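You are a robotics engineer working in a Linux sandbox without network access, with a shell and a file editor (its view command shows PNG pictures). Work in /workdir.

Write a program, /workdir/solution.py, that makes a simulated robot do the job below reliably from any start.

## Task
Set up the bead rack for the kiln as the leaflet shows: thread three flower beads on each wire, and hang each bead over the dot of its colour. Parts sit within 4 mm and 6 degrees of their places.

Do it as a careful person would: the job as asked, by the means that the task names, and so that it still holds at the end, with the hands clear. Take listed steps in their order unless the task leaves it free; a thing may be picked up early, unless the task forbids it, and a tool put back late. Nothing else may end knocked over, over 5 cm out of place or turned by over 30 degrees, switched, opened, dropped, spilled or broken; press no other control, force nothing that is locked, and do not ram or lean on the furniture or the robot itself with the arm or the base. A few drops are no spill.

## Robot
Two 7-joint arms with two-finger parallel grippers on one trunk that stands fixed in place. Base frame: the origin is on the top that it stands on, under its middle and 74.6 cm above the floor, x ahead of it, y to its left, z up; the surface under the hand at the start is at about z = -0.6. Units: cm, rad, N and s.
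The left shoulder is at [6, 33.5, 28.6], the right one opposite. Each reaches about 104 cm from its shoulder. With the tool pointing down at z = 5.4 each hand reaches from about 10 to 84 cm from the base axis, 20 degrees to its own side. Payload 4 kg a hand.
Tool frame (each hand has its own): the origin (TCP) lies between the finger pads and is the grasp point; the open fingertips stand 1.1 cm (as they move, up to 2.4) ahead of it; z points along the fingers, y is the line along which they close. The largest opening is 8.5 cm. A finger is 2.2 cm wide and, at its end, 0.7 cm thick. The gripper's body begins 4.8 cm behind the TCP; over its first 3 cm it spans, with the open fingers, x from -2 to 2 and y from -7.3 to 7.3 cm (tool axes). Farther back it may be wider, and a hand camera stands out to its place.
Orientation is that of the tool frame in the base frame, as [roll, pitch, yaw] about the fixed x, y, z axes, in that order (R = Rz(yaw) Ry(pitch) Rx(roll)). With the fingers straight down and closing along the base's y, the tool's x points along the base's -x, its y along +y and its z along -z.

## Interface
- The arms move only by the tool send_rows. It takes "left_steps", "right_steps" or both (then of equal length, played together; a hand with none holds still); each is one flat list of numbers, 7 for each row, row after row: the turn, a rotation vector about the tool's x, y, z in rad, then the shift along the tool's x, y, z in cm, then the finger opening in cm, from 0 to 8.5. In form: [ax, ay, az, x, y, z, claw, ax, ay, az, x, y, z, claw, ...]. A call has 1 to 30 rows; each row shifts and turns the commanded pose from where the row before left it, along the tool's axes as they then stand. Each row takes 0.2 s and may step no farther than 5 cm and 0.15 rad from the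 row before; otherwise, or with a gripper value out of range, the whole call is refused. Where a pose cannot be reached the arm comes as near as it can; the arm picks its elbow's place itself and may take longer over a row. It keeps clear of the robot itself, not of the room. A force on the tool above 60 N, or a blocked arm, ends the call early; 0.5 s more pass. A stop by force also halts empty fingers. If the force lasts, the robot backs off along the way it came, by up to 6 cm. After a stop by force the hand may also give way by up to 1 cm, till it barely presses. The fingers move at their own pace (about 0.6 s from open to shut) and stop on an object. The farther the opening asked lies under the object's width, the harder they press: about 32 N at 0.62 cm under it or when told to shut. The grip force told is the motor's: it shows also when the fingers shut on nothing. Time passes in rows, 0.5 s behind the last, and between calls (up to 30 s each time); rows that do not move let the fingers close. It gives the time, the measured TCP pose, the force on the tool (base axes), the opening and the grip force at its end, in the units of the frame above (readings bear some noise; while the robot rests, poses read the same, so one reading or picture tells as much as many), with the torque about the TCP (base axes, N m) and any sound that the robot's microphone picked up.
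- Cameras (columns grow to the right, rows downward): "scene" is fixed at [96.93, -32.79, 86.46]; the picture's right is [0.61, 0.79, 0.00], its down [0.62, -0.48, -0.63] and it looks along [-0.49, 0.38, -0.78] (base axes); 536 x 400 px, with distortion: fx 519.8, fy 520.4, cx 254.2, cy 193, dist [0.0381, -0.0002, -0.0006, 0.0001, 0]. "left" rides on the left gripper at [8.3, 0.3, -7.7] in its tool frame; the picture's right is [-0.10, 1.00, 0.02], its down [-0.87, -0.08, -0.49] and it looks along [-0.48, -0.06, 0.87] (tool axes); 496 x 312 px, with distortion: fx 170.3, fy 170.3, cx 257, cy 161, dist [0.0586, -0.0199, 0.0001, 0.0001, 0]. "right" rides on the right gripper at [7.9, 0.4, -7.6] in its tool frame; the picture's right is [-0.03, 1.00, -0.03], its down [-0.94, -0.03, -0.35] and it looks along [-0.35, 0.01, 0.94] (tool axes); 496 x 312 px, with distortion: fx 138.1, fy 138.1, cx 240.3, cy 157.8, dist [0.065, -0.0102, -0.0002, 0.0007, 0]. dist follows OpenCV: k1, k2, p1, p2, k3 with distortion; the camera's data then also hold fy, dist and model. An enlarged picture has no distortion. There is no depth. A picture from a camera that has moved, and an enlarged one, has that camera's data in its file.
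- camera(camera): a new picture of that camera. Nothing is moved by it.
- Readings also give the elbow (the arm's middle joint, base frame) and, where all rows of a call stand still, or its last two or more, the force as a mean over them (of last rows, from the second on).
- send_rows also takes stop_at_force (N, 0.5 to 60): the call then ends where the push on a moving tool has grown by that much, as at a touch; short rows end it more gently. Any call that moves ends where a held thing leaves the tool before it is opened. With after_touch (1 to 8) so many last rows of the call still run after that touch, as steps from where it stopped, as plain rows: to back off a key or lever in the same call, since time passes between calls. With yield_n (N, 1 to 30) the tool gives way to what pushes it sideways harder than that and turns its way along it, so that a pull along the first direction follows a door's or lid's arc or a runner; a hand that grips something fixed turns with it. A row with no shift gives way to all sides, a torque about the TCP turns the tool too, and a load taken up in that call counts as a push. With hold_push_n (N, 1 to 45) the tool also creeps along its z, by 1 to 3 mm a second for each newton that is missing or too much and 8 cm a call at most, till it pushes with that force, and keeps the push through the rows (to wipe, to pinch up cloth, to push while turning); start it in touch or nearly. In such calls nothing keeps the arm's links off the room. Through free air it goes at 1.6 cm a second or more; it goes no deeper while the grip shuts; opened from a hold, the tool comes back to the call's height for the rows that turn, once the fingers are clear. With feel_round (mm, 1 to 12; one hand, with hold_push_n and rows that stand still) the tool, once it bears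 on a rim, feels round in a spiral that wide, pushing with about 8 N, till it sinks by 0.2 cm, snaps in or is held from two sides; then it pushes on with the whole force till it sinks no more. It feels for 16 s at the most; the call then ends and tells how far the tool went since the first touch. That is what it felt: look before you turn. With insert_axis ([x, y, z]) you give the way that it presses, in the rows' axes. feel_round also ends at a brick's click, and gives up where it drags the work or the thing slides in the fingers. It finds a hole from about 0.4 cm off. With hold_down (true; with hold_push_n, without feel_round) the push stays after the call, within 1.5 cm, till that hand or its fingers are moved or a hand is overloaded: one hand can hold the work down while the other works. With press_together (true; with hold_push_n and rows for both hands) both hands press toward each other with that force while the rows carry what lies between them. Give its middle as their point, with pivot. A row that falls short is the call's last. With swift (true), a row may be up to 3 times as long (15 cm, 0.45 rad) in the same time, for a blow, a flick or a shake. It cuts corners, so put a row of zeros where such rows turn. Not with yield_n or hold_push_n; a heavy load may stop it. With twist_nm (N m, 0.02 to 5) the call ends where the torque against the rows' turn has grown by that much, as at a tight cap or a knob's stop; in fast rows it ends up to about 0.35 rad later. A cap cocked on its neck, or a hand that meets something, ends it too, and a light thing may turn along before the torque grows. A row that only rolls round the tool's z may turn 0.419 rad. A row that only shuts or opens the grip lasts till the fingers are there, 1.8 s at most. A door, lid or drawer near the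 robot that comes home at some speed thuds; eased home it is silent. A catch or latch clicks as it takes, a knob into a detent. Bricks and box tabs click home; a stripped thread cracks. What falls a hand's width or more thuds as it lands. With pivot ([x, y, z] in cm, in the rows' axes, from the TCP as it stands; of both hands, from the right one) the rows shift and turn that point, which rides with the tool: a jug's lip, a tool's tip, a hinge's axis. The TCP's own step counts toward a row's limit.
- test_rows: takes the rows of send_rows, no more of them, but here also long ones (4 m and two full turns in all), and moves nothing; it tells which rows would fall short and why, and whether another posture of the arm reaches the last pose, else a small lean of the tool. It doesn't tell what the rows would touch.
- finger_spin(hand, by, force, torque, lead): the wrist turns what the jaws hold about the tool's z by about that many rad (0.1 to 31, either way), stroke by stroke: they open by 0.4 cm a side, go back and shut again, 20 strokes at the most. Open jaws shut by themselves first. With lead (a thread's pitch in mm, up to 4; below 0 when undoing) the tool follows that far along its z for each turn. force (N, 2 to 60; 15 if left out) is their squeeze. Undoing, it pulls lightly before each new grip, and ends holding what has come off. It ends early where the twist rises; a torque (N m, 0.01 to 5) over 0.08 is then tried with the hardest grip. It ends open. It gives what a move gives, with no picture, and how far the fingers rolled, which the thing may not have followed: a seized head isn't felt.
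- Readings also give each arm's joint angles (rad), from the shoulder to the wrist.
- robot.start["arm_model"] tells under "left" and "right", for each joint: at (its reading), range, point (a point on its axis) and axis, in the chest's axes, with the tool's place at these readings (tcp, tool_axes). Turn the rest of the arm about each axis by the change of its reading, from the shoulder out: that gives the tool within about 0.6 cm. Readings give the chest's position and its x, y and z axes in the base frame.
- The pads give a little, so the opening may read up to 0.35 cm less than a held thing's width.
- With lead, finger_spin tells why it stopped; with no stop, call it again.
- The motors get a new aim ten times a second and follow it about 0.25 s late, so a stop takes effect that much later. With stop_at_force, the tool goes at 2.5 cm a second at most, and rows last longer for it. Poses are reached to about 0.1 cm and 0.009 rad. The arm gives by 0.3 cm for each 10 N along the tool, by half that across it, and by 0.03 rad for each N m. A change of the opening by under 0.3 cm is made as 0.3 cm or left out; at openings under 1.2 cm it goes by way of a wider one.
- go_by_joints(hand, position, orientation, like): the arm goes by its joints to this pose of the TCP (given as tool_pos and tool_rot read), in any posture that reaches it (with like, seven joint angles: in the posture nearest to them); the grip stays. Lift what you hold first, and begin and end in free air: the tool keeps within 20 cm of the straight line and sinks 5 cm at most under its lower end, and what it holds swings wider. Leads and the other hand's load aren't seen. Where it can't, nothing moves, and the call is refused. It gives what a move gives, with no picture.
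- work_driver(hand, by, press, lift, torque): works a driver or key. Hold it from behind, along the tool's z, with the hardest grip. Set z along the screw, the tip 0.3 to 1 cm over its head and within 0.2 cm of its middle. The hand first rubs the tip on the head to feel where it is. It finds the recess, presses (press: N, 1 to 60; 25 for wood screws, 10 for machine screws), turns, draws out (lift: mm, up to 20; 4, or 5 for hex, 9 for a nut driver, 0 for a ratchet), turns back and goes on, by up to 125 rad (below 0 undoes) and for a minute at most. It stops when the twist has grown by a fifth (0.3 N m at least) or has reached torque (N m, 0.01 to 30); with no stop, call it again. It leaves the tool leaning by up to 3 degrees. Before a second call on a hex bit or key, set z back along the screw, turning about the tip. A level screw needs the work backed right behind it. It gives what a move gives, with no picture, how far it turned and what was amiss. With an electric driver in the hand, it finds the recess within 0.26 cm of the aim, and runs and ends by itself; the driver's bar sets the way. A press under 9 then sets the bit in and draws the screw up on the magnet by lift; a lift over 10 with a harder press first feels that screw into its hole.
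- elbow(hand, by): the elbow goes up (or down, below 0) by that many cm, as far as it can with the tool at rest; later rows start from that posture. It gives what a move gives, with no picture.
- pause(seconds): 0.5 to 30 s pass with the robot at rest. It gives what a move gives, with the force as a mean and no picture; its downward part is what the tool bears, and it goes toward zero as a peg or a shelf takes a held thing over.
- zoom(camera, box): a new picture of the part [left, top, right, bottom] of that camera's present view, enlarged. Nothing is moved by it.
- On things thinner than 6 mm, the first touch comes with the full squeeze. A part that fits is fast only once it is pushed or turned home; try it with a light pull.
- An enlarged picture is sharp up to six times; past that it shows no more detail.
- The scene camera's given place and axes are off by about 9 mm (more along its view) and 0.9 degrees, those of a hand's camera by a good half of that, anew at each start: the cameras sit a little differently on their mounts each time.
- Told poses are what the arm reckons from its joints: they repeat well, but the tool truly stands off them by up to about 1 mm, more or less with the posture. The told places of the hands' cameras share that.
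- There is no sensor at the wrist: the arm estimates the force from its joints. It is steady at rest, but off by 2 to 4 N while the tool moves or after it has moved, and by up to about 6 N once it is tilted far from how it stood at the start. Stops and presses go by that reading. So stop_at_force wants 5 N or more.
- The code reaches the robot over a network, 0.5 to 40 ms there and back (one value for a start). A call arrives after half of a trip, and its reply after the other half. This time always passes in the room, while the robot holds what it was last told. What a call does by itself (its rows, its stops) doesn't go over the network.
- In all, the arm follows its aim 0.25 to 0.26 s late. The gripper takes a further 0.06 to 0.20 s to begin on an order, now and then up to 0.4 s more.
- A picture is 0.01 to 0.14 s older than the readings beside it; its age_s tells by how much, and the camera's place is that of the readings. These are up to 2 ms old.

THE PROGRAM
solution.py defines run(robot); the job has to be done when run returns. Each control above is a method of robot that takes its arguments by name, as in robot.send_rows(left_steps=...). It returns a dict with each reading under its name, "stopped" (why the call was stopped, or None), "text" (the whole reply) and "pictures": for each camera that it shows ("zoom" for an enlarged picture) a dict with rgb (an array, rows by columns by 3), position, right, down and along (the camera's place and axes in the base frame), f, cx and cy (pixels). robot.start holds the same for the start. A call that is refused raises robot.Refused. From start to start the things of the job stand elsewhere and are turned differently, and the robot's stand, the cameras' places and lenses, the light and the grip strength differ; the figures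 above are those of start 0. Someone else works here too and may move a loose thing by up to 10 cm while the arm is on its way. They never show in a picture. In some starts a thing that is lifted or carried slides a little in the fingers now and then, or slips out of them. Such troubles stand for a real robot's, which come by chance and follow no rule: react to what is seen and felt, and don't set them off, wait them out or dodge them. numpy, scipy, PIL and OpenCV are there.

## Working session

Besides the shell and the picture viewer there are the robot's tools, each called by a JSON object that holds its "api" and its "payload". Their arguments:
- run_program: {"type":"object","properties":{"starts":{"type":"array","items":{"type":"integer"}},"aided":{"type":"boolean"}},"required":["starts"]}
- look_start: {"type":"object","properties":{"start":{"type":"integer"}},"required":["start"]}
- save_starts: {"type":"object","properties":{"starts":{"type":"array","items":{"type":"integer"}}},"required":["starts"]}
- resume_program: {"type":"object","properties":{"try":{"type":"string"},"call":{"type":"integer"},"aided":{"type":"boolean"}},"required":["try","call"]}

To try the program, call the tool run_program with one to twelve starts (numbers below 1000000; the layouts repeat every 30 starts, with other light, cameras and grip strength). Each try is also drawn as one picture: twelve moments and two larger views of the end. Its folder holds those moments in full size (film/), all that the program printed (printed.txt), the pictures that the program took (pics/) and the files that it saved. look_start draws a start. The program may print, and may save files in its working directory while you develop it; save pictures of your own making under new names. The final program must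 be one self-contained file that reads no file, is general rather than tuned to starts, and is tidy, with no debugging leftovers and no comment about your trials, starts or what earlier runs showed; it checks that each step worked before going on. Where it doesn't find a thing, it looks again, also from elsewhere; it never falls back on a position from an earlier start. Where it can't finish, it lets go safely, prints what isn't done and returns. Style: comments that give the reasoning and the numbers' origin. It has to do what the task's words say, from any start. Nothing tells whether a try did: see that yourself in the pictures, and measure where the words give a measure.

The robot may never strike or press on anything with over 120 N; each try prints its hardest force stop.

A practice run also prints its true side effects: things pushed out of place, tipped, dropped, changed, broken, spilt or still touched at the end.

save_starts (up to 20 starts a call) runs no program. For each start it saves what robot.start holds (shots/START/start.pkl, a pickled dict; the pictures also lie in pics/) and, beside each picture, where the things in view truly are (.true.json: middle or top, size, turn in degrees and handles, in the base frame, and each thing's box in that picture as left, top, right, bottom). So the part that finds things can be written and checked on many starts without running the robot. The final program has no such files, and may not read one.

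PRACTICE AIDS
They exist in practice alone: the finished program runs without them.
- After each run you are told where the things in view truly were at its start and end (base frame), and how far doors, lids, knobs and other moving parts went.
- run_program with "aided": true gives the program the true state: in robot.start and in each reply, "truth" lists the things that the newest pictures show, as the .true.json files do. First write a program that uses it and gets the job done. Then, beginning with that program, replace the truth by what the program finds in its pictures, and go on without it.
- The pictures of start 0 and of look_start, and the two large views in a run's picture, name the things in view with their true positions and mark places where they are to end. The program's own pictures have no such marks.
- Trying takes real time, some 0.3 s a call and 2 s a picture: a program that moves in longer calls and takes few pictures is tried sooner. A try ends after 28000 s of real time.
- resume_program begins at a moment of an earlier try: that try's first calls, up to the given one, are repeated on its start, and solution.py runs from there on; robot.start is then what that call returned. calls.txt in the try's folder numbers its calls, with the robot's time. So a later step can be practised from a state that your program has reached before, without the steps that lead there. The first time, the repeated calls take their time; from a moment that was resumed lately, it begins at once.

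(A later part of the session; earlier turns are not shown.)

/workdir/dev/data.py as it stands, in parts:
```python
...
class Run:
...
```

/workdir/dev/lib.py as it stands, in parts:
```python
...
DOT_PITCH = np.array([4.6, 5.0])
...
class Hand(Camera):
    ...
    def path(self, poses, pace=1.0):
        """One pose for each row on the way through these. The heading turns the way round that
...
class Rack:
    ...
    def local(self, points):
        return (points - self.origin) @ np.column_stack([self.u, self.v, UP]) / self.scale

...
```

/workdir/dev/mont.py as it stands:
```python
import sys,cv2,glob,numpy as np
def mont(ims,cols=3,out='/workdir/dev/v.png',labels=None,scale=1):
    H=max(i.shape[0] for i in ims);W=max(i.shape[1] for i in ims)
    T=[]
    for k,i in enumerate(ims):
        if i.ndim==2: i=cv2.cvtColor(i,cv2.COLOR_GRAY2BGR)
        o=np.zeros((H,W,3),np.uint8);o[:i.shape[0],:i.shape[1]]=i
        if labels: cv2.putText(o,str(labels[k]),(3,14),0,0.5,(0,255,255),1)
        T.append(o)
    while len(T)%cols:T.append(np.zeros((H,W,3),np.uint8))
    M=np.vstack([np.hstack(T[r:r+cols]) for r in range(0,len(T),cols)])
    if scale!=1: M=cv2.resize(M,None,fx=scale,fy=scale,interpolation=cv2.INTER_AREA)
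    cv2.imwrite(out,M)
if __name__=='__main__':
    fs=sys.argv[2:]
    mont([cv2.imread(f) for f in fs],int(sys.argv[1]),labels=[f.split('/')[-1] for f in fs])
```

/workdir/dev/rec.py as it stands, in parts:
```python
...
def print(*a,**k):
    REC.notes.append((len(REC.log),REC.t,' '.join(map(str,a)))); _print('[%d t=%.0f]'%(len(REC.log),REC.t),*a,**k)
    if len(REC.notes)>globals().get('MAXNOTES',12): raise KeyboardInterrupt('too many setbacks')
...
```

{"api": "run_program", "payload": {"starts": [79,98,104,91,92,93,95,96,100,101,102,103], "aided": true}}

```text
start 79: the program ran to its end; ended at 718 s after 692 calls; force stops 0; side effects: none; picture: runs/022_start79/film.png
truly, at the start (base frame, cm): notched end plate middle [43.7, -11.0, 3.5], turned -104.0 degrees; notched end plate middle [42.7, -20.4, 3.5], turned -111.0 degrees; bead wire middle [42.0, 28.5, 2.1], turned -95.0 degrees; flower bead middle [48.8, -25.8, 1.1], turned 10.0 degrees; flower bead middle [51.1, 44.4, 0.0], turned 142.0 degrees; flower bead middle [64.0, -7.3, 0.0], turned -29.0 degrees; bead wire middle [45.7, 28.2, 2.1], turned -95.0 degrees; flower bead middle [65.1, 36.9, 1.1], turned -110.0 degrees; flower bead middle [61.0, -34.1, 0.6], turned 47.0 degrees; flower bead middle [35.8, 27.0, 0.0], turned -99.0 degrees; bead wire middle [49.4, 27.8, 2.1], turned -95.0 degrees; flower bead middle [40.2, -31.9, 1.1], turned -58.0 degrees; flower bead middle [58.8, -24.6, 1.1], turned 29.0 degrees; flower bead middle [52.5, 26.8, 1.1], turned -40.0 degrees; bead rack foot middle [47.1, 2.8, 1.6], turned 85.0 degrees; bead rack board middle [49.5, 2.6, 1.1], turned 85.0 degrees
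truly, at the end (base frame, cm): notched end plate middle [47.8, 10.2, 5.0], turned -95.0 degrees; notched end plate middle [46.5, -4.6, 5.0], turned -95.0 degrees; bead wire middle [51.8, 2.5, 7.1], turned -95.0 degrees; flower bead middle [42.1, -1.1, 6.9], turned -5.0 degrees; flower bead middle [52.2, 6.8, 6.9], turned 175.0 degrees; flower bead middle [42.9, 7.5, 6.9], turned 175.0 degrees; bead wire middle [47.1, 2.9, 7.1], turned -95.0 degrees; flower bead middle [46.8, -1.3, 6.9], turned -5.0 degrees; flower bead middle [51.5, -2.0, 6.9], turned -5.0 degrees; flower bead middle [51.8, 2.4, 6.9], turned 175.0 degrees; bead wire middle [42.5, 3.4, 7.1], turned -95.0 degrees; flower bead middle [47.2, 2.8, 6.9], turned -5.0 degrees; flower bead middle [47.5, 7.0, 6.9], turned -5.0 degrees; flower bead middle [42.5, 3.3, 6.9], turned 175.0 degrees; glaze jar middle [36.6, -49.6, 4.3], turned -83.0 degrees; grog cup middle [30.1, 51.8, 3.8], turned 5.0 degrees
[361 t=362] Setback: a bead is not where it was.
[691 t=718] The rack is set up.
real 1295 s cpu 29 s

start 98: the program ran to its end; ended at 665 s after 621 calls; force stops 0; side effects: none; picture: runs/022_start98/film.png
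truly, at the start (base frame, cm): notched end plate middle [48.8, -14.8, 3.5], turned 119.0 degrees; notched end plate middle [48.6, -23.5, 3.5], turned -97.0 degrees; bead wire middle [43.1, 28.0, 2.0], turned 91.0 degrees; flower bead middle [42.5, -32.8, 0.9], turned -88.0 degrees; flower bead middle [64.5, -27.9, 0.9], turned -16.0 degrees; flower bead middle [42.4, -26.8, 0.9], turned 73.0 degrees; bead wire middle [47.0, 28.0, 2.0], turned -89.0 degrees; flower bead middle [43.0, 26.3, 0.9], turned -51.0 degrees; flower bead middle [63.4, 29.9, 0.9], turned 7.0 degrees; flower bead middle [70.9, -2.6, -0.2], turned -26.0 degrees; bead wire middle [50.9, 28.1, 2.0], turned -89.0 degrees; flower bead middle [65.1, -22.2, 0.9], turned 151.0 degrees; flower bead middle [67.1, -6.1, 0.9], turned 135.0 degrees; flower bead middle [38.1, 2.6, 0.5], turned -46.0 degrees; bead rack foot middle [51.1, 1.7, 1.5], turned 91.0 degrees; bead rack board middle [53.5, 1.8, 0.9], turned 91.0 degrees
truly, at the end (base frame, cm): notched end plate middle [51.0, 9.5, 5.0], turned 91.0 degrees; notched end plate middle [51.3, -6.1, 5.0], turned -89.0 degrees; bead wire middle [46.2, 1.7, 7.3], turned 91.0 degrees; flower bead middle [51.0, 6.3, 7.1], turned 0.0 degrees; flower bead middle [46.2, 1.7, 7.1], turned 1.0 degrees; flower bead middle [51.1, 1.8, 7.1], turned 1.0 degrees; bead wire middle [56.0, 1.7, 7.3], turned -89.0 degrees; flower bead middle [56.0, 6.2, 7.1], turned -179.0 degrees; flower bead middle [56.1, -2.7, 7.1], turned 1.0 degrees; flower bead middle [56.0, 1.8, 7.1], turned -179.0 degrees; bead wire middle [51.1, 1.8, 7.3], turned -89.0 degrees; flower bead middle [46.2, 6.1, 7.1], turned 1.0 degrees; flower bead middle [46.3, -2.8, 7.1], turned 1.0 degrees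; flower bead middle [51.2, -2.8, 7.1], turned -179.0 degrees; grog cup middle [49.3, 53.4, 3.6], turned 27.0 degrees; glaze jar middle [57.0, -58.2, 4.1], turned 4.0 degrees
[620 t=665] The rack is set up.
real 1269 s cpu 24 s

start 104: the program ran to its end; ended at 700 s after 651 calls; force stops 0; side effects: none; picture: runs/022_start104/film.png
truly, at the start (base frame, cm): notched end plate middle [45.3, -2.0, 3.5], turned -108.0 degrees; notched end plate middle [46.6, -10.2, 3.5], turned 54.0 degrees; bead wire middle [36.6, 37.0, 2.1], turned -85.0 degrees; flower bead middle [60.7, -31.5, 0.0], turned 21.0 degrees; flower bead middle [62.5, -15.8, 1.1], turned -41.0 degrees; flower bead middle [61.4, 0.0, 1.1], turned -29.0 degrees; bead wire middle [40.3, 37.3, 2.1], turned -85.0 degrees; flower bead middle [58.0, 39.4, 1.1], turned 148.0 degrees; flower bead middle [47.3, 42.3, 1.1], turned -178.0 degrees; flower bead middle [56.5, 14.2, 1.1], turned -47.0 degrees; bead wire middle [44.0, 37.6, 2.1], turned -85.0 degrees; flower bead middle [49.5, -30.9, 0.0], turned 44.0 degrees; flower bead middle [38.8, -17.1, 1.1], turned -124.0 degrees; flower bead middle [34.1, 9.4, 0.7], turned 70.0 degrees; bead rack foot middle [46.1, 12.7, 1.6], turned 95.0 degrees; bead rack board middle [48.5, 12.9, 1.1], turned 95.0 degrees
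truly, at the end (base frame, cm): notched end plate middle [45.4, 20.1, 5.0], turned -85.0 degrees; notched end plate middle [46.8, 5.2, 5.0], turned 95.0 degrees; bead wire middle [50.7, 13.1, 7.1], turned 95.0 degrees; flower bead middle [45.6, 16.9, 6.9], turned -174.0 degrees; flower bead middle [41.5, 12.4, 6.9], turned -175.0 degrees; flower bead middle [41.0, 16.5, 6.9], turned -175.0 degrees; bead wire middle [46.0, 12.7, 7.1], turned 95.0 degrees; flower bead middle [50.3, 17.4, 6.9], turned 5.0 degrees; flower bead middle [51.1, 8.8, 6.9], turned -175.0 degrees; flower bead middle [50.7, 13.1, 6.9], turned -175.0 degrees; bead wire middle [41.5, 12.3, 7.1], turned 95.0 degrees; flower bead middle [46.1, 12.8, 6.9], turned 5.0 degrees; flower bead middle [41.9, 8.0, 6.9], turned -175.0 degrees; flower bead middle [46.4, 8.4, 6.9], turned 4.0 degrees; grog cup middle [46.8, -48.0, 3.8], turned 147.0 degrees; bead rack foot middle [46.1, 12.7, 1.6], turned 95.0 degrees
[650 t=700] The rack is set up.
real 1326 s cpu 25 s

start 91: the program ran to its end; ended at 796 s after 744 calls; force stops 0; side effects: none; picture: runs/022_start91/film.png
truly, at the start (base frame, cm): notched end plate middle [43.7, -10.5, 3.3], turned -109.0 degrees; notched end plate middle [44.2, -17.4, 3.3], turned -90.0 degrees; bead wire middle [42.6, 32.7, 1.9], turned -92.0 degrees; flower bead middle [60.6, -28.4, 0.9], turned -142.0 degrees; flower bead middle [58.4, 44.0, 0.9], turned -85.0 degrees; flower bead middle [64.6, -5.7, 0.9], turned 153.0 degrees; bead wire middle [46.3, 32.5, 1.9], turned -92.0 degrees; flower bead middle [46.9, 45.7, 0.9], turned 6.0 degrees; flower bead middle [37.1, -21.2, 0.9], turned -19.0 degrees; flower bead middle [67.2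, 13.3, -0.2], turned 70.0 degrees; bead wire middle [50.1, 32.4, 1.9], turned -92.0 degrees; flower bead middle [45.3, -35.9, -0.2], turned -76.0 degrees; flower bead middle [51.1, -27.3, 0.9], turned -3.0 degrees; flower bead middle [38.8, 30.3, 0.9], turned -101.0 degrees; bead rack foot middle [49.0, 7.0, 1.4], turned 88.0 degrees; bead rack leaflet middle [22.6, 2.7, 12.4], turned 89.0 degrees
truly, at the end (base frame, cm): notched end plate middle [49.2, 14.5, 4.8], turned -92.0 degrees; notched end plate middle [48.7, -0.5, 4.8], turned -92.0 degrees; bead wire middle [53.6, 6.9, 7.0], turned 88.0 degrees; flower bead middle [49.1, 11.4, 6.8], turned 178.0 degrees; flower bead middle [48.8, 2.8, 6.8], turned -2.0 degrees; flower bead middle [44.3, 11.7, 6.8], turned -2.0 degrees; bead wire middle [49.0, 7.0, 7.0], turned 88.0 degrees; flower bead middle [53.8, 11.2, 6.8], turned -2.0 degrees; flower bead middle [49.0, 7.0, 6.8], turned -2.0 degrees; flower bead middle [53.6, 6.9, 6.8], turned -2.0 degrees; bead wire middle [44.2, 7.3, 7.0], turned 88.0 degrees; flower bead middle [53.4, 2.4, 6.8], turned 178.0 degrees; flower bead middle [44.0, 2.9, 6.8], turned -2.0 degrees; flower bead middle [44.1, 7.3, 6.8], turned 178.0 degrees; grog cup middle [59.9, 55.9, 3.6], turned -62.0 degrees
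[463 t=477] Setback: a bead is not where it was.
[743 t=796] The rack is set up.
real 1370 s cpu 38 s

start 92: the program ran to its end; ended at 881 s after 839 calls; force stops 0; side effects: none; picture: runs/022_start92/film.png
truly, at the start (base frame, cm): notched end plate middle [56.9, -18.9, 4.4], turned 117.0 degrees; notched end plate middle [62.3, -27.8, 4.4], turned -31.0 degrees; bead wire middle [19.7, 4.0, 2.9], turned -40.0 degrees; flower bead middle [74.1, -35.8, 1.8], turned -33.0 degrees; flower bead middle [75.4, -23.7, 1.8], turned -129.0 degrees; flower bead middle [56.3, 7.2, 1.4], turned 16.0 degrees; bead wire middle [22.3, 7.0, 2.9], turned -40.0 degrees; flower bead middle [28.7, 26.7, 1.8], turned -123.0 degrees; flower bead middle [80.4, -33.5, 0.6], turned 86.0 degrees; flower bead middle [57.7, 0.1, 1.8], turned 142.0 degrees; bead wire middle [24.8, 10.0, 2.9], turned -40.0 degrees; flower bead middle [33.7, 18.9, 1.8], turned -9.0 degrees; flower bead middle [35.5, 14.8, 1.8], turned -167.0 degrees; flower bead middle [78.0, -14.6, 1.8], turned 5.0 degrees; bead rack foot middle [45.4, -7.5, 2.4], turned 140.0 degrees; bead rack leaflet middle [18.2, -21.7, 13.2], turned 141.0 degrees
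truly, at the end (base frame, cm): notched end plate middle [39.3, -2.3, 6.0], turned 140.0 degrees; notched end plate middle [51.4, -12.6, 6.0], turned -40.0 degrees; bead wire middle [48.6, -3.8, 8.3], turned -40.0 degrees; flower bead middle [45.7, -14.4, 8.1], turned -131.0 degrees; flower bead middle [48.9, -10.5, 8.1], turned -131.0 degrees; flower bead middle [38.6, -8.3, 8.1], turned -131.0 degrees; bead wire middle [45.4, -7.5, 8.3], turned -41.0 degrees; flower bead middle [45.2, -0.8, 8.1], turned 49.0 degrees; flower bead middle [52.2, -6.8, 8.1], turned 50.0 degrees; flower bead middle [41.8, -4.6, 8.1], turned -130.0 degrees; bead wire middle [42.1, -11.3, 8.3], turned -41.0 degrees; flower bead middle [45.3, -7.4, 8.1], turned -131.0 degrees; flower bead middle [48.6, -3.7, 8.1], turned -130.0 degrees; flower bead middle [42.1, -11.4, 8.1], turned -131.0 degrees; grog cup middle [44.7, -42.1, 4.4], turned 134.0 degrees; bead rack leaflet middle [18.2, -21.7, 13.2], turned 141.0 degrees
[257 t=275] Setback: a bead is not where it was.
[838 t=881] The rack is set up.
real 1702 s cpu 38 s

start 93: the program ran to its end; ended at 959 s after 1147 calls; force stops 0; side effects: none; picture: runs/022_start93/film.png
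truly, at the start (base frame, cm): notched end plate middle [51.8, -19.6, 3.9], turned 168.0 degrees; notched end plate middle [57.4, -25.3, 3.9], turned 135.0 degrees; bead wire middle [17.2, 6.1, 2.5], turned 137.0 degrees; flower bead middle [70.8, -31.7, 1.4], turned 0.0 degrees; flower bead middle [17.0, 30.2, 0.3], turned 24.0 degrees; flower bead middle [25.6, -2.4, 1.4], turned 90.0 degrees; bead wire middle [19.8, 9.0, 2.5], turned -43.0 degrees; flower bead middle [62.0, -39.0, 1.4], turned -84.0 degrees; flower bead middle [19.4, 13.3, 1.4], turned 144.0 degrees; flower bead middle [53.8, -2.8, 1.4], turned 109.0 degrees; bead wire middle [22.4, 11.8, 2.5], turned -43.0 degrees; flower bead middle [75.6, -27.6, 1.4], turned 113.0 degrees; flower bead middle [70.0, -18.7, 1.4], turned -63.0 degrees; flower bead middle [61.0, -2.2, 1.4], turned 43.0 degrees; bead rack foot middle [41.4, -6.0, 2.0], turned 137.0 degrees; bead rack board middle [43.0, -4.2, 1.4], turned 137.0 degrees
truly, at the end (base frame, cm): notched end plate middle [35.9, -0.7, 5.5], turned 137.0 degrees; notched end plate middle [47.1, -11.2, 5.5], turned 137.0 degrees; bead wire middle [44.8, -2.4, 7.7], turned 137.0 degrees; flower bead middle [44.9, -2.4, 7.5], turned 47.0 degrees; flower bead middle [41.5, 0.7, 7.5], turned 47.0 degrees; flower bead middle [35.0, -6.3, 7.5], turned 47.0 degrees; bead wire middle [41.5, -5.8, 7.7], turned -43.0 degrees; flower bead middle [44.7, -8.8, 7.5], turned -133.0 degrees; flower bead middle [41.5, -5.9, 7.5], turned 47.0 degrees; flower bead middle [41.4, -12.5, 7.5], turned 47.0 degrees; bead wire middle [38.1, -9.4, 7.7], turned -43.0 degrees; flower bead middle [48.1, -5.4, 7.5], turned 47.0 degrees; flower bead middle [38.2, -2.7, 7.5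], turned 47.0 degrees; flower bead middle [38.1, -9.4, 7.5], turned 47.0 degrees; bead rack leaflet middle [21.2, -22.2, 12.8], turned 137.0 degrees; glaze jar middle [18.2, -50.3, 4.6], turned -157.0 degrees
[662 t=680] Setback: a bead is not where it was.
[1146 t=959] The rack is set up.
real 1651 s cpu 44 s

start 95: the program ran to its end; ended at 643 s after 618 calls; force stops 0; side effects: none; picture: runs/022_start95/film.png
truly, at the start (base frame, cm): notched end plate middle [51.9, -20.1, 3.4], turned 109.0 degrees; notched end plate middle [55.2, -22.4, 3.4], turned 118.0 degrees; bead wire middle [21.4, 9.0, 2.0], turned -46.0 degrees; flower bead middle [77.4, -21.4, 1.0], turned 176.0 degrees; flower bead middle [28.7, 29.1, 1.0], turned -74.0 degrees; flower bead middle [72.8, -17.1, 1.0], turned -131.0 degrees; bead wire middle [24.1, 11.6, 2.0], turned -46.0 degrees; flower bead middle [67.5, -10.5, 1.0], turned 104.0 degrees; flower bead middle [26.2, 10.1, 1.0], turned -86.0 degrees; flower bead middle [51.1, 14.8, -0.2], turned 169.0 degrees; bead wire middle [26.8, 14.2, 2.0], turned -46.0 degrees; flower bead middle [72.9, -38.9, -0.2], turned -2.0 degrees; flower bead middle [54.4, -37.3, -0.2], turned -33.0 degrees; flower bead middle [29.2, -8.6, -0.2], turned 63.0 degrees; bead rack foot middle [44.3, -4.3, 1.5], turned 134.0 degrees; bead rack board middle [46.0, -2.7, 1.0], turned 134.0 degrees
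truly, at the end (base frame, cm): notched end plate middle [39.1, 1.1, 4.9], turned 133.0 degrees; notched end plate middle [49.5, -9.8, 4.9], turned 134.0 degrees; bead wire middle [47.7, -1.1, 7.1], turned -47.0 degrees; flower bead middle [47.7, -1.0, 6.9], turned -137.0 degrees; flower bead middle [44.7, 2.0, 6.9], turned -136.0 degrees; flower bead middle [37.7, -4.3, 6.9], turned 44.0 degrees; bead wire middle [40.8, -7.6, 7.1], turned -47.0 degrees; flower bead middle [47.2, -7.5, 6.9], turned -137.0 degrees; flower bead middle [50.6, -4.2, 6.9], turned -137.0 degrees; flower bead middle [41.2, -1.2, 6.9], turned -137.0 degrees; bead wire middle [44.3, -4.4, 7.1], turned -47.0 degrees; flower bead middle [44.3, -4.4, 6.9], turned 43.0 degrees; flower bead middle [43.8, -10.8, 6.9], turned 43.0 degrees; flower bead middle [40.8, -7.6, 6.9], turned 43.0 degrees; glaze jar middle [21.8, -57.2, 4.1], turned 139.0 degrees; bead rack leaflet middle [18.7, -20.6, 12.4], turned 137.0 degrees
[617 t=643] The rack is set up.
real 1265 s cpu 24 s

start 96: the program ran to its end; ended at 700 s after 659 calls; force stops 0; side effects: none; picture: runs/022_start96/film.png
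truly, at the start (base frame, cm): notched end plate middle [54.2, -15.9, 4.1], turned -46.0 degrees; notched end plate middle [57.6, -18.2, 4.1], turned -52.0 degrees; bead wire middle [19.7, 11.4, 2.7], turned -43.0 degrees; flower bead middle [70.1, -26.8, 1.6], turned -18.0 degrees; flower bead middle [39.1, 29.2, 0.5], turned -150.0 degrees; flower bead middle [57.7, -24.6, 1.6], turned 17.0 degrees; bead wire middle [22.3, 14.3, 2.7], turned 137.0 degrees; flower bead middle [23.7, 14.1, 1.6], turned 154.0 degrees; flower bead middle [64.9, -11.2, 1.6], turned 107.0 degrees; flower bead middle [35.2, -11.4, 0.5], turned -173.0 degrees; bead wire middle [25.0, 17.1, 2.7], turned -43.0 degrees; flower bead middle [76.8, -5.1, 0.5], turned -175.0 degrees; flower bead middle [41.1, 15.7, 1.6], turned -69.0 degrees; flower bead middle [61.9, -31.5, 1.6], turned 163.0 degrees; bead rack foot middle [43.9, -0.9, 2.2], turned 137.0 degrees; bead rack board middle [45.6, 0.9, 1.6], turned 137.0 degrees
truly, at the end (base frame, cm): notched end plate middle [38.4, 4.5, 5.7], turned -43.0 degrees; notched end plate middle [49.7, -6.1, 5.7], turned -43.0 degrees; bead wire middle [47.2, 2.8, 7.9], turned -43.0 degrees; flower bead middle [40.9, 2.2, 7.7], turned 46.0 degrees; flower bead middle [44.0, 5.8, 7.7], turned 47.0 degrees; flower bead middle [44.0, -0.8, 7.7], turned 47.0 degrees; bead wire middle [40.7, -4.3, 7.9], turned 137.0 degrees; flower bead middle [47.4, -3.9, 7.7], turned -133.0 degrees; flower bead middle [37.4, -1.2, 7.7], turned -133.0 degrees; flower bead middle [43.9, -7.4, 7.7], turned -133.0 degrees; bead wire middle [44.1, -0.8, 7.9], turned -43.0 degrees; flower bead middle [50.5, -0.3, 7.7], turned 47.0 degrees; flower bead middle [47.3,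 2.7, 7.7], turned -133.0 degrees; flower bead middle [40.8, -4.3, 7.7], turned -133.0 degrees; brush pot middle [49.8, -38.4, 4.8], turned -19.0 degrees; bead rack leaflet middle [20.8, -21.3, 13.1], turned 145.0 degrees
[303 t=311] Setback: the fingers met something beside a bead.
[658 t=700] The rack is set up.
real 1256 s cpu 27 s

start 100: the program ran to its end; ended at 774 s after 695 calls; force stops 0; side effects: none; picture: runs/022_start100/film.png
truly, at the start (base frame, cm): notched end plate middle [46.4, -6.4, 3.6], turned -88.0 degrees; notched end plate middle [46.8, -14.6, 3.6], turned 87.0 degrees; bead wire middle [42.2, 34.2, 2.1], turned 89.0 degrees; flower bead middle [52.9, -19.0, 1.1], turned 8.0 degrees; flower bead middle [67.8, 44.2, 0.6], turned -93.0 degrees; flower bead middle [63.9, 25.0, 1.1], turned 157.0 degrees; bead wire middle [46.0, 34.1, 2.1], turned 90.0 degrees; flower bead middle [41.4, 33.6, 1.1], turned 158.0 degrees; flower bead middle [43.6, -33.2, 0.7], turned -117.0 degrees; flower bead middle [40.8, 20.9, 1.1], turned -93.0 degrees; bead wire middle [49.9, 34.1, 2.1], turned -91.0 degrees; flower bead middle [67.0, -28.6, 0.6], turned -155.0 degrees; flower bead middle [54.8, -35.1, -0.1], turned -7.0 degrees; flower bead middle [65.1, -6.6, 1.1], turned -172.0 degrees; grog cup middle [34.8, -45.2, 3.8], turned 28.0 degrees; brush pot middle [62.4, -52.2, 4.3], turned 113.0 degrees
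truly, at the end (base frame, cm): notched end plate middle [49.8, 15.7, 5.1], turned -90.0 degrees; notched end plate middle [49.6, 0.2, 5.1], turned 89.0 degrees; bead wire middle [44.8, 8.0, 7.4], turned 90.0 degrees; flower bead middle [44.8, 3.6, 7.2], turned 0.0 degrees; flower bead middle [54.5, 12.3, 7.2], turned 179.0 degrees; flower bead middle [44.8, 12.5, 7.2], turned 179.0 degrees; bead wire middle [54.4, 7.9, 7.4], turned -91.0 degrees; flower bead middle [49.6, 3.6, 7.2], turned 180.0 degrees; flower bead middle [54.4, 3.4, 7.2], turned 179.0 degrees; flower bead middle [54.4, 8.0, 7.2], turned 0.0 degrees; bead wire middle [49.6, 7.9, 7.4], turned 89.0 degrees; flower bead middle [49.6, 7.9, 7.1], turned 179.0 degrees; flower bead middle [49.7, 12.4, 7.2], turned 179.0 degrees; flower bead middle [44.7, 8.1, 7.2], turned 180.0 degrees; grog cup middle [34.8, -45.2, 3.8], turned 28.0 degrees; brush pot middle [62.4, -52.2, 4.3], turned 113.0 degrees
[694 t=774] The rack is set up.
real 1351 s cpu 28 s

start 101: the program ran to its end; ended at 698 s after 695 calls; force stops 0; side effects: none; picture: runs/022_start101/film.png
truly, at the start (base frame, cm): notched end plate middle [37.8, -14.8, 4.0], turned -134.0 degrees; notched end plate middle [38.4, -20.5, 4.0], turned 57.0 degrees; bead wire middle [38.2, 27.2, 2.6], turned -93.0 degrees; flower bead middle [34.1, -24.1, 1.6], turned 153.0 degrees; flower bead middle [33.6, -32.6, 1.6], turned -143.0 degrees; flower bead middle [60.2, 36.5, 1.6], turned 43.0 degrees; bead wire middle [41.9, 27.0, 2.6], turned -93.0 degrees; flower bead middle [52.2, 13.9, 1.6], turned 3.0 degrees; flower bead middle [60.1, 29.1, 1.6], turned 162.0 degrees; flower bead middle [57.2, -12.0, 1.6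], turned -19.0 degrees; bead wire middle [45.7, 26.8, 2.6], turned -93.0 degrees; flower bead middle [45.4, -36.6, 1.6], turned 169.0 degrees; flower bead middle [44.0, -32.2, 1.6], turned 42.0 degrees; flower bead middle [56.5, -7.7, 1.6], turned 170.0 degrees; bead rack foot middle [44.4, 1.5, 2.2], turned 87.0 degrees; bead rack board middle [46.8, 1.3, 1.6], turned 87.0 degrees
truly, at the end (base frame, cm): notched end plate middle [44.7, 9.0, 5.6], turned -93.0 degrees; notched end plate middle [44.0, -6.1, 5.6], turned 87.0 degrees; bead wire middle [49.1, 1.2, 7.7], turned -93.0 degrees; flower bead middle [44.5, 5.7, 7.5], turned 178.0 degrees; flower bead middle [49.3, 5.6, 7.5], turned 177.0 degrees; flower bead middle [48.9, -3.1, 7.5], turned -2.0 degrees; bead wire middle [44.3, 1.5, 7.7], turned -93.0 degrees; flower bead middle [44.1, -2.9, 7.5], turned -2.0 degrees; flower bead middle [44.4, 1.4, 7.5], turned 177.0 degrees; flower bead middle [39.4, -2.6, 7.5], turned 177.0 degrees; bead wire middle [39.6, 1.6, 7.7], turned -93.0 degrees; flower bead middle [39.8, 6.0, 7.5], turned 177.0 degrees; flower bead middle [49.1, 1.2, 7.5], turned -3.0 degrees; flower bead middle [39.6, 1.5, 7.5], turned 177.0 degrees; brush pot middle [22.3, 50.3, 4.8], turned -26.0 degrees
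[365 t=361] Setback: a part slipped out of the left hand.
[694 t=698] The rack is set up.
real 1266 s cpu 34 s

start 102: the program ran to its end; ended at 767 s after 691 calls; force stops 0; side effects: none; picture: runs/022_start102/film.png
truly, at the start (base frame, cm): notched end plate middle [40.1, -19.9, 3.4], turned 133.0 degrees; notched end plate middle [42.9, -27.4, 3.4], turned 112.0 degrees; bead wire middle [40.0, 24.1, 2.0], turned -93.0 degrees; flower bead middle [31.2, -31.7, -0.3], turned 99.0 degrees; flower bead middle [66.9, 21.8, -0.3], turned -89.0 degrees; flower bead middle [63.8, -21.1, 0.4], turned 87.0 degrees; bead wire middle [43.9, 23.5, 2.0], turned -92.0 degrees; flower bead middle [55.3, 31.6, 0.9], turned 163.0 degrees; flower bead middle [55.2, -47.8, -0.3], turned -105.0 degrees; flower bead middle [55.7, 10.4, 0.9], turned -105.0 degrees; bead wire middle [47.8, 23.7, 2.0], turned -93.0 degrees; flower bead middle [40.7, -42.9, 0.9], turned 117.0 degrees; flower bead middle [31.6, -41.3, 0.4], turned -45.0 degrees; flower bead middle [36.6, 19.4, 0.9], turned -132.0 degrees; bead rack foot middle [46.6, -2.7, 1.5], turned 87.0 degrees; bead rack board middle [49.0, -2.8, 0.9], turned 87.0 degrees
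truly, at the end (base frame, cm): notched end plate middle [46.9, 5.1, 5.0], turned 87.0 degrees; notched end plate middle [46.2, -10.6, 5.0], turned 88.0 degrees; bead wire middle [51.4, -2.9, 7.3], turned -93.0 degrees; flower bead middle [46.7, 1.8, 7.0], turned -2.0 degrees; flower bead middle [46.2, -7.1, 7.1], turned 177.0 degrees; flower bead middle [51.2, -7.5, 7.1], turned -3.0 degrees; bead wire middle [46.5, -2.7, 7.3], turned -93.0 degrees; flower bead middle [51.6, 1.6, 7.1], turned 177.0 degrees; flower bead middle [46.5, -2.7, 7.0], turned 177.0 degrees; flower bead middle [41.4, -7.0, 7.1], turned 177.0 degrees; bead wire middle [41.6, -2.5, 7.3], turned -93.0 degrees; flower bead middle [41.9, 2.1, 7.0], turned 177.0 degrees; flower bead middle [51.4, -2.9, 7.0], turned -3.0 degrees; flower bead middle [41.6, -2.4, 7.0], turned 177.0 degrees; brush pot middle [32.7, 53.5, 4.1], turned 162.0 degrees; grog cup middle [25.1, -58.4, 3.6], turned -59.0 degrees
[690 t=767] The rack is set up.
real 1340 s cpu 32 s

start 103: the program ran to its end; ended at 646 s after 634 calls; force stops 0; side effects: none; picture: runs/022_start103/film.png
truly, at the start (base frame, cm): notched end plate middle [45.7, -13.8, 3.7], turned -94.0 degrees; notched end plate middle [48.1, -19.8, 3.7], turned 91.0 degrees; bead wire middle [43.2, 30.0, 2.3], turned -91.0 degrees; flower bead middle [39.5, -23.2, 1.2], turned 59.0 degrees; flower bead middle [51.3, 32.9, 1.2], turned 51.0 degrees; flower bead middle [65.2, 2.4, 1.2], turned 29.0 degrees; bead wire middle [47.1, 29.9, 2.3], turned -91.0 degrees; flower bead middle [37.2, 35.8, 0.1], turned -96.0 degrees; flower bead middle [51.7, -32.4, 1.2], turned -49.0 degrees; flower bead middle [46.2, 26.5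, 1.2], turned -171.0 degrees; bead wire middle [50.9, 29.8, 2.3], turned -92.0 degrees; flower bead middle [65.4, 7.9, 1.2], turned -174.0 degrees; flower bead middle [63.5, -22.0, 1.2], turned -117.0 degrees; flower bead middle [63.6, -34.7, 1.2], turned -120.0 degrees; bead rack foot middle [50.3, 3.6, 1.8], turned 89.0 degrees; bead rack board middle [52.7, 3.6, 1.2], turned 89.0 degrees
truly, at the end (base frame, cm): notched end plate middle [50.4, 11.4, 5.3], turned -91.0 degrees; notched end plate middle [50.1, -4.1, 5.3], turned 89.0 degrees; bead wire middle [55.1, 3.5, 7.5], turned -91.0 degrees; flower bead middle [50.3, 8.0, 7.3], turned -2.0 degrees; flower bead middle [50.0, -1.0, 7.3], turned 179.0 degrees; flower bead middle [45.5, 8.1, 7.3], turned 178.0 degrees; bead wire middle [50.2, 3.5, 7.5], turned -91.0 degrees; flower bead middle [55.2, 7.9, 7.3], turned 179.0 degrees; flower bead middle [50.1, 3.6, 7.3], turned -1.0 degrees; flower bead middle [55.0, 3.5, 7.3], turned 179.0 degrees; bead wire middle [45.3, 3.8, 7.5], turned 88.0 degrees; flower bead middle [55.0, -1.0, 7.3], turned 178.0 degrees; flower bead middle [45.2, -0.8, 7.3], turned 178.0 degrees; flower bead middle [45.4, 3.8, 7.3], turned 178.0 degrees; glaze jar middle [22.7, -41.6, 4.3], turned 124.0 degrees; glaze jar middle [58.6, 59.4, 4.3], turned -95.0 degrees
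[633 t=646] The rack is set up.
real 1241 s cpu 28 s
```

```bash
cd /workdir && cd dev && ls ../runs/022_start93 && cat > final.py <<'E'
from data import *
import collections
np.set_printoptions(precision=2,suppress=True,linewidth=200)
for d in [d for p in sys.argv[1:] for d in sorted(glob.glob('/workdir/runs/%s*'%p))]:
    r=Run(os.path.basename(d)); foot=None; last=None
    for e in r.log:
        for t in e.get('truth') or []:
            if 'foot' in t['name']: foot=t
        if sum('flower' in t['name'] for t in e.get('truth') or [])==9: last=e
    B=np.array([t['centre'] for t in last['truth'] if 'flower' in t['name']]); L=r.rack.local(B)[:,:2]*r.rack.scale-r.rack.local(np.array(foot['centre']))[:2]*r.rack.scale
    E=L-np.round(L/DOT_PITCH/r.rack.scale)*DOT_PITCH*r.rack.scale
    print(r.name,last['i'],len(r.log),'u',np.abs(E[:,0]).max().round(2),'v',np.abs(E[:,1]).max().round(2),'mean',E.mean(0),dict(collections.Counter(e['call'] for e in r.log)))
E
python3 final.py 022; python3 -c "
from data import *
r=Run('022_start93'); print(r.start['truth'][-2])"
```

```text
calls.txt
film
film.png
log.pkl
pics
printed.txt
solution.py
022_start100 694 694 u 0.1 v 0.17 mean [-0.02 -0.09] {'zoom': 130, 'test_rows': 149, 'send_rows': 398, 'elbow': 15, 'go_by_joints': 2}
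022_start101 694 694 u 0.14 v 0.11 mean [ 0.02 -0.06] {'zoom': 140, 'test_rows': 152, 'send_rows': 392, 'elbow': 7, 'go_by_joints': 3}
022_start102 690 690 u 0.09 v 0.19 mean [ 0.02 -0.1 ] {'zoom': 130, 'test_rows': 147, 'send_rows': 398, 'go_by_joints': 5, 'elbow': 10}
022_start103 633 633 u 0.15 v 0.2 mean [-0.04 -0.11] {'zoom': 120, 'test_rows': 130, 'send_rows': 368, 'elbow': 14, 'go_by_joints': 1}
022_start104 650 650 u 0.1 v 0.14 mean [ 0.   -0.03] {'zoom': 121, 'test_rows': 136, 'elbow': 13, 'send_rows': 378, 'go_by_joints': 2}
022_start79 691 691 u 0.15 v 0.09 mean [ 0.02 -0.04] {'zoom': 139, 'test_rows': 147, 'send_rows': 396, 'elbow': 7, 'go_by_joints': 2}
022_start91 743 743 u 0.17 v 0.2 mean [ 0.06 -0.1 ] {'zoom': 156, 'test_rows': 180, 'send_rows': 393, 'elbow': 13, 'go_by_joints': 1}
022_start92 838 838 u 0.2 v 0.2 mean [-0.08 -0.12] {'zoom': 161, 'test_rows': 205, 'send_rows': 458, 'elbow': 11, 'go_by_joints': 3}
022_start93 1146 1146 u 0.17 v 0.09 mean [0.04 0.02] {'zoom': 198, 'test_rows': 480, 'send_rows': 454, 'elbow': 13, 'go_by_joints': 1}
022_start95 617 617 u 0.22 v 0.14 mean [ 0.03 -0.08] {'zoom': 120, 'test_rows': 132, 'send_rows': 358, 'elbow': 6, 'go_by_joints': 1}
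022_start96 658 658 u 0.15 v 0.17 mean [0.05 0.09] {'zoom': 130, 'test_rows': 141, 'send_rows': 379, 'elbow': 5, 'go_by_joints': 3}
022_start98 620 620 u 0.12 v 0.15 mean [ 0.03 -0.08] {'zoom': 121, 'test_rows': 132, 'send_rows': 358, 'elbow': 7, 'go_by_joints': 2}
{'name': 'bead rack foot', 'centre': [41.4, -6.0, 2.0], 'size': [20.2, 16.4, 2.5], 'yaw': 137.0, 'tilt': 0, 'foot_top_z': [0.7, 3.2]}
```

```bash
cd /workdir/dev && python3 show.py 96 296 312 | cut -c1-230; python3 show.py 101 355 372 | cut -c1-230; python3 - <<'E'
from data import *
import collections
r=Run('022_start93'); C=collections.Counter()
for e in r.log:
    if e['call']=='test_rows': C[(e['i']//100,'/'.join(e['stack'][-7:-3]))]+=1
print([(k,v) for k,v in C.items() if v>20])
e=[e for e in r.log if e['call']=='test_rows' and 'fall short' in e.get('text','')]; print(len(e)); print(e[50]['i'],e[50]['text'][:600]); print(e[250]['i'],e[250]['text'][:600])
E
```

```text
022_start96 rack (array([43.98, -0.94,  0.97]), np.float64(2.385), np.float64(0.967))
296 301.3 l make_handy>take_bead>take>approach>go>park>straighten n0 [43.98 40.03 32.46] o3.40 F[1. 1. 2.]
298 305.5 r make_handy>take_bead>take>approach>go>follow n18 [23.69 13.97 19.15] o3.60 F[ 0. -1.  1.]
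299 307.2 r make_handy>take_bead>take>approach>go>follow
300 308.4 r make_handy>take_bead>take>approach>go>follow n3 [23.74 14.05  6.93] o3.60 F[ 0. -1.  1.]
301 308.4 r make_handy>take_bead>take>look
      fit Bead yellow [23.77 14.04  1.65] -> [23.16 14.38  1.65] ax [0. 0. 1.] m1.00 [301]
302 309.2 r make_handy>take_bead>take>settle>follow n1 [23.25 14.35  6.02] o3.60 F[-0. -1.  1.]
303 311.1 r make_handy>take_bead>take>feel n6 [23.14 14.45  3.98] o3.60 F[-1. -1.  2.] STOP stopped in row 6 (right hand):
  *** Setback: the fingers met something beside a bead.
304 312.1 r recover>move_by>follow n2 [23.05 14.43  9.46] o3.60 F[ 1. -1.  0.]
306 313.7 r recover>inspect>look>go>follow n5 [22.34  7.98 14.53] o3.60 F[0. 0. 1.]
307 313.7 r recover>inspect>look>look
309 315.1 r recover>inspect>look>go>follow n4 [30.35  6.03 14.37] o3.60 F[-1. -0.  2.]
310 315.1 r recover>inspect>look>look
      fit Bead yellow [23.77 14.04  1.65] -> [23.8  14.05  1.61] ax [0.01 0.03 1.  ] m0.00 [307, 310]
311 315.1 r search>sweeps>look
312 315.1 r search>sweeps>look
022_start101 rack (array([44.41,  1.42,  0.96]), np.float64(1.522), np.float64(0.941))
356 352.4 l make_handy>set_down>inspect>look>go>follow n4 [ 37.13 -15.83  14.47] o3.92 F[-0.  2.  1.]
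357 352.4 l make_handy>set_down>inspect>look>look
      fit Bead yellow [ 47.31 -17.54   1.79] -> [ 47.27 -17.6    1.78] ax [ 0.04 -0.02  1.  ] m1.00 [354, 357]
      fit Bead yellow [ 47.27 -17.6    1.62] -> [ 47.31 -17.55   1.62] ax [0. 0. 1.] m1.00 [354, 357]
359 356.6 l take_wire>take>approach>go>follow n14 [42.24 30.15  7.72] o1.50 F[-1.  1.  0.]
360 356.6 l take_wire>take>look
      fit Wire steel [42.06 26.97  2.61] -> [41.95 27.03  2.61] ax [-0.04 -1.   -0.  ] m0.86 [360]
361 357.3 l take_wire>take>settle>follow n1 [42.02 30.11  6.93] o1.50 F[-0.  1.  1.]
362 359.0 l take_wire>take>feel n6 [42.11 30.1   4.28] o1.50 F[1. 1. 1.]
363 360.1 l take_wire>take>grip n1 [42.09 30.12  4.37] o0.35 F[-0.  1. -0.]
365 361.4 l offer_wire>go>follow n15 [42.13 30.1  13.74] o0.00 F[-0.  0. -1.] STOP stopped in row 4 (left hand): 
  *** Setback: a part slipped out of the left hand.
366 362.5 l recover>move_by>follow n2 [42.09 30.08 19.25] o0.00 F[-0.  0. -0.]
368 365.2 l recover>inspect>look>go>follow n10 [43.42  4.94 14.4 ] o0.00 F[ 0.  2. -0.]
369 365.2 l recover>inspect>look>look
371 366.6 l recover>inspect>look>go>follow n4 [49.25  8.36 14.5 ] o0.00 F[-0.  0.  0.]
372 366.6 l recover>inspect>look>look
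      fit Wire steel [49.11  1.19  7.73] -> [49.18  1.09 12.35] ax [-0.04 -0.87  0.5 ] m0.25 [369, 372]
[((1, 'make_row/search/inspect/look'), 24), ((2, 'make_row/search/inspect/look'), 29), ((3, 'make_row/search/inspect/look'), 24), ((6, 'persist/recover/inspect/look'), 36), ((7, 'persist/recover/inspect/look'), 96), ((8, 'persist/recover/inspect/look'), 47), ((9, 'make_row/search/inspect/look'), 64)]
266
688 right hand would fall short: row 3, 4, 5, 6 (row 3: the arm would meet the other arm; short by 0.9 cm and 0.07 rad; no clear posture reaches the last pose from here)
958 right hand would fall short: row 7, 8, 9, 10, 11, 12, 13, 14, 15, 16 (row 7: the arm would meet the other arm; short by 0.2 cm and 0.07 rad; no clear posture reaches the last pose from here; it does with the tool turned by [0.175, 0.192, 0.0] rad about the base axes)
```

```bash
cd /workdir/dev && python3 - <<'E'
from data import *
r=Run('022_start96')
for e in r.log[285:312]:
    T=[t['centre'] for t in e.get('truth') or [] if 'flower' in t['name'] and np.linalg.norm(np.array(t['centre'][:2])-[23,14])<14]
    if T: print(e['i'],T)
E
python3 show.py 93 655 1010 | grep -v "^[0-9]* [0-9.]* . .*look>look$" | cut -c1-170 | head -70
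```

```text
286 [[23.7, 14.1, 1.6]]
287 [[23.7, 14.1, 1.6]]
288 [[23.7, 14.1, 1.6]]
289 [[23.7, 14.1, 1.6]]
290 [[23.7, 14.1, 1.6]]
291 [[23.7, 14.1, 1.6]]
292 [[23.7, 14.1, 1.6]]
293 [[23.7, 14.1, 1.6]]
294 [[23.7, 14.1, 1.6]]
295 [[23.7, 14.1, 1.6]]
296 [[23.7, 14.1, 1.6]]
297 [[23.7, 14.1, 1.6]]
298 [[23.7, 14.1, 1.6]]
299 [[23.7, 14.1, 1.6]]
300 [[22.9, 14.5, 1.6]]
301 [[22.3, 14.9, 1.6]]
302 [[19.4, 16.3, 1.6]]
303 [[19.4, 16.4, 1.6]]
304 [[19.4, 16.4, 1.6]]
305 [[19.4, 16.4, 1.6]]
306 [[19.4, 16.4, 1.6]]
307 [[19.4, 16.4, 1.6]]
308 [[19.4, 16.4, 1.6]]
309 [[19.4, 16.4, 1.6]]
310 [[19.4, 16.4, 1.6]]
311 [[19.4, 16.4, 1.6]]
312 [[19.4, 16.4, 1.6]]
022_start93 rack (array([41.4 , -5.94,  0.73]), np.float64(2.39), np.float64(0.963))
661 679.8 r make_handy>take_bead>take>approach>go>follow n21 [17.1  29.88  5.59] o3.64 F[-3.  1.  2.]
662 679.8 r make_handy>take_bead>take>look
      fit Bead yellow [16.98 30.22  0.25] -> [17.52 30.3   0.25] ax [0. 0. 1.] m0.12 [662]
  *** Setback: a bead is not where it was.
663 680.8 r recover>move_by>follow n2 [17.74 29.33 11.07] o3.64 F[-2. -2. -0.]
717 684.6 r recover>inspect>look>go>follow n7 [15.26 26.32 14.28] o3.64 F[-2. -1. -0.]
782 690.7 r recover>inspect>look>go>follow n17 [21.45 33.95 14.2 ] o3.64 F[-4. -2. -1.]
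      fit Bead yellow [16.98 30.22  0.25] -> [16.36 30.23 -0.84] ax [ 0.5  -0.78  0.37] m0.48 [718, 783]
847 697.1 r recover>inspect>look>go>follow n19 [34.96  8.26 21.92] o3.64 F[-2. -2. -0.]
848 698.7 r recover>inspect>look>go>follow
849 701.0 r recover>inspect>look>go>follow n8 [14.87 25.14 14.3 ] o3.64 F[-2. -1. -2.]
      fit Bead yellow [16.36 30.23 -0.84] -> [16.48 30.08 -0.81] ax [ 0.36 -0.55  0.75] m0.38 [718, 783, 850]
851 701.0 r search>sweeps>look
852 701.0 r search>sweeps>look
853 701.0 r search>sweeps>look
854 701.0 r search>sweeps>look
856 708.0 r search>inspect>look>go>follow n24 [ 57.36 -44.92  20.25] o3.64 F[-2. -1. -2.]
859 710.4 r search>inspect>look>go>follow n9 [ 42.45 -37.35  27.22] o3.64 F[ 0. -0. -2.]
      fit Bead yellow [ 46.65 -41.69   1.12] -> [ 46.89 -41.62  -0.73] ax [-0.54  0.12  0.83] m0.21 [857, 860]
862 713.5 r search>inspect>look>go>follow n12 [ 59.3 -33.7  14.2] o3.64 F[-2. -1. -0.]
865 714.9 r search>inspect>look>go>follow n4 [ 67.47 -35.54  14.16] o3.64 F[-3. -0.  0.]
      fit Bead yellow [ 57.78 -38.75   1.12] -> [ 57.84 -38.69   0.38] ax [0.68 0.73 0.06] m0.39 [863, 866]
868 716.8 r search>inspect>look>go>follow n6 [ 55.13 -28.91  14.22] o3.64 F[-0. -1.  0.]
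      fit Bead yellow [ 57.84 -38.69   0.38] -> [ 56.26 -37.19   0.56] ax [0.68 0.72 0.1 ] m0.41 [863, 866, 869]
871 721.4 r search>inspect>look>go>park>follow n19 [ 44.08 -40.01  32.27] o3.64 F[-2.  0. -0.]
873 726.4 l search>inspect>look>go>follow n18 [ 17.51 -11.95  27.39] o3.39 F[-1. -1. -4.]
880 728.7 l search>inspect>look>go>follow n8 [ 7.24 -6.29 27.32] o3.39 F[-0. -2. -2.]
      fit Bead yellow [ 11.57 -10.95   1.12] -> [ 11.56 -10.95   1.12] ax [0. 0. 1.] m0.00 [874, 881]
883 733.8 l search>inspect>look>go>park>follow n21 [44.03 40.   32.43] o3.39 F[-1. -2. -0.]
885 735.9 r search>inspect>look>go>follow n8 [ 54.79 -39.92  20.24] o3.64 F[-2. -2. -0.]
888 737.5 r search>inspect>look>go>follow n5 [ 59.73 -46.36  14.22] o3.64 F[-1. -0. -1.]
      fit Bead yellow [ 54.36 -47.36   1.12] -> [ 52.9  -48.65  -0.35] ax [-0.77  0.44  0.45] m0.41 [886, 889]
891 739.4 r search>inspect>look>go>follow n6 [ 54.02 -51.62  27.28] o3.64 F[-2. -0.  0.]
      fit Bead yellow [ 52.9  -48.65  -0.35] -> [ 52.71 -48.91  -0.93] ax [-0.92  0.36  0.17] m0.28 [886, 889, 892]
894 742.3 r search>inspect>look>go>follow n7 [ 66.26 -46.77  14.17] o3.64 F[-0. -1. -2.]
897 743.7 r search>inspect>look>go>follow n4 [ 60.44 -52.94  14.31] o3.64 F[-2. -0. -1.]
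      fit Bead yellow [ 70.03 -50.54   1.12] -> [ 71.44 -50.49  -0.72] ax [ 0.1  -0.73  0.67] m0.34 [895, 898]
900 750.4 r search>inspect>look>go>follow n26 [17.01  7.3  14.54] o3.64 F[-1. -2. -0.]
903 753.0 r search>inspect>look>go>follow n10 [11.09 10.67 14.16] o3.64 F[ 1. -1. -2.]
      fit Bead yellow [14.26  0.9   1.12] -> [14.56  1.84  1.31] ax [-0.67 -0.74  0.09] m0.42 [901, 904]
906 754.9 r search>inspect>look>go>follow n6 [ 2.08  4.37 27.25] o3.64 F[1. 1. 1.]
      fit Bead yellow [14.56  1.84  1.31] -> [13.45  2.52  1.01] ax [-0.66 -0.72 -0.2 ] m0.38 [901, 904, 907]
909 758.2 r search>sweeps>look>go>follow n10 [20.27 29.34 20.05] o3.64 F[-2. -2.  1.]
932 760.3 r search>inspect>look>go>follow n3 [21.6  32.74 20.28] o3.64 F[-2. -1. -2.]
975 765.6 r search>inspect>look>go>follow n17 [21.72 35.11 14.3 ] o3.64 F[-2. -1. -0.]
      fit Bead yellow [19.53 38.58  1.12] -> [20.01 39.63  0.48] ax [0.06 0.03 1.  ] m0.92 [933, 976]
      fit Bead yellow [20.01 39.63  0.25] -> [19.96 39.69  0.25] ax [0. 0. 1.] m0.92 [933, 976]
978 769.9 r make_handy>take_bead>take>approach>go>follow n17 [20.11 39.49  5.82] o3.64 F[-2.  0.  0.]
979 769.9 r make_handy>take_bead>take>look
      fit Bead yellow [19.96 39.69  0.25] -> [19.95 39.94  0.25] ax [0. 0. 1.] m0.93 [979]
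980 770.7 r make_handy>take_bead>take>settle>follow n1 [20.16 39.66  4.86] o3.64 F[-1. -0. -1.]
981 772.4 r make_handy>take_bead>take>feel n6 [20.09 39.66  2.29] o3.64 F[-2. -0. -0.]
982 773.5 r make_handy>take_bead>take>grip n1 [20.13 39.66  2.34] o2.72 F[-2. -0. -1.]
984 778.4 r make_handy>set_down>go>follow n21 [ 60.23 -10.01   5.12] o2.72 F[-3.  0.  1.]
985 779.9 r make_handy>set_down>feel n5 [60.2  -9.99  3.6 ] o2.72 F[-2.  0.  2.]
986 781.0 r make_handy>set_down>release>grip n1 [60.21 -9.99  3.61] o3.89 F[-2.  0.  1.]
987 781.8 r make_handy>set_down>release>move_by>follow n1 [60.22 -9.97  7.15] o3.89 F[ 1. -1. -1.]
989 783.4 r make_handy>set_down>inspect>look>go>follow n5 [ 54.66 -11.45  14.26] o3.89 F[-1.  2.  0.]
992 784.8 r make_handy>set_down>inspect>look>go>follow n4 [ 57.15 -19.47  14.18] o3.89 F[-2. -0.  1.]
      fit Bead yellow [ 59.89 -10.09   1.51] -> [60.26 -9.99  1.58] ax [ 0.01 -0.02  1.  ] m1.00 [990, 993]
      fit Bead yellow [60.26 -9.99  1.41] -> [60.22 -9.96  1.41] ax [0. 0. 1.] m0.98 [990, 993]
995 787.4 r make_handy>take_bead>take>approach>go>follow n8 [ 75.63 -27.45   6.81] o3.61 F[-2. -0.  0.]
996 787.4 r make_handy>take_bead>take>look
      fit Bead blue [ 75.54 -27.55   1.41] -> [ 75.62 -27.62   1.41] ax [0. 0. 1.] m1.00 [996]
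997 788.3 r make_handy>take_bead>take>settle>follow n1 [ 75.57 -27.6    5.87] o3.61 F[-2. -1.  0.]
998 790.0 r make_handy>take_bead>take>feel n6 [ 75.55 -27.6    3.2 ] o3.61 F[-1. -2.  1.]
999 791.1 r make_handy>take_bead>take>grip n1 [ 75.66 -27.62   3.29] o2.72 F[-1. -1.  2.]
1001 794.3 r make_handy>set_down>go>follow n12 [ 56.02 -14.26   4.9 ] o2.72 F[-2. -1. -1.]
1002 795.8 r make_handy>set_down>feel n5 [ 56.02 -14.29   3.47] o2.72 F[-0. -2.  2.]
```

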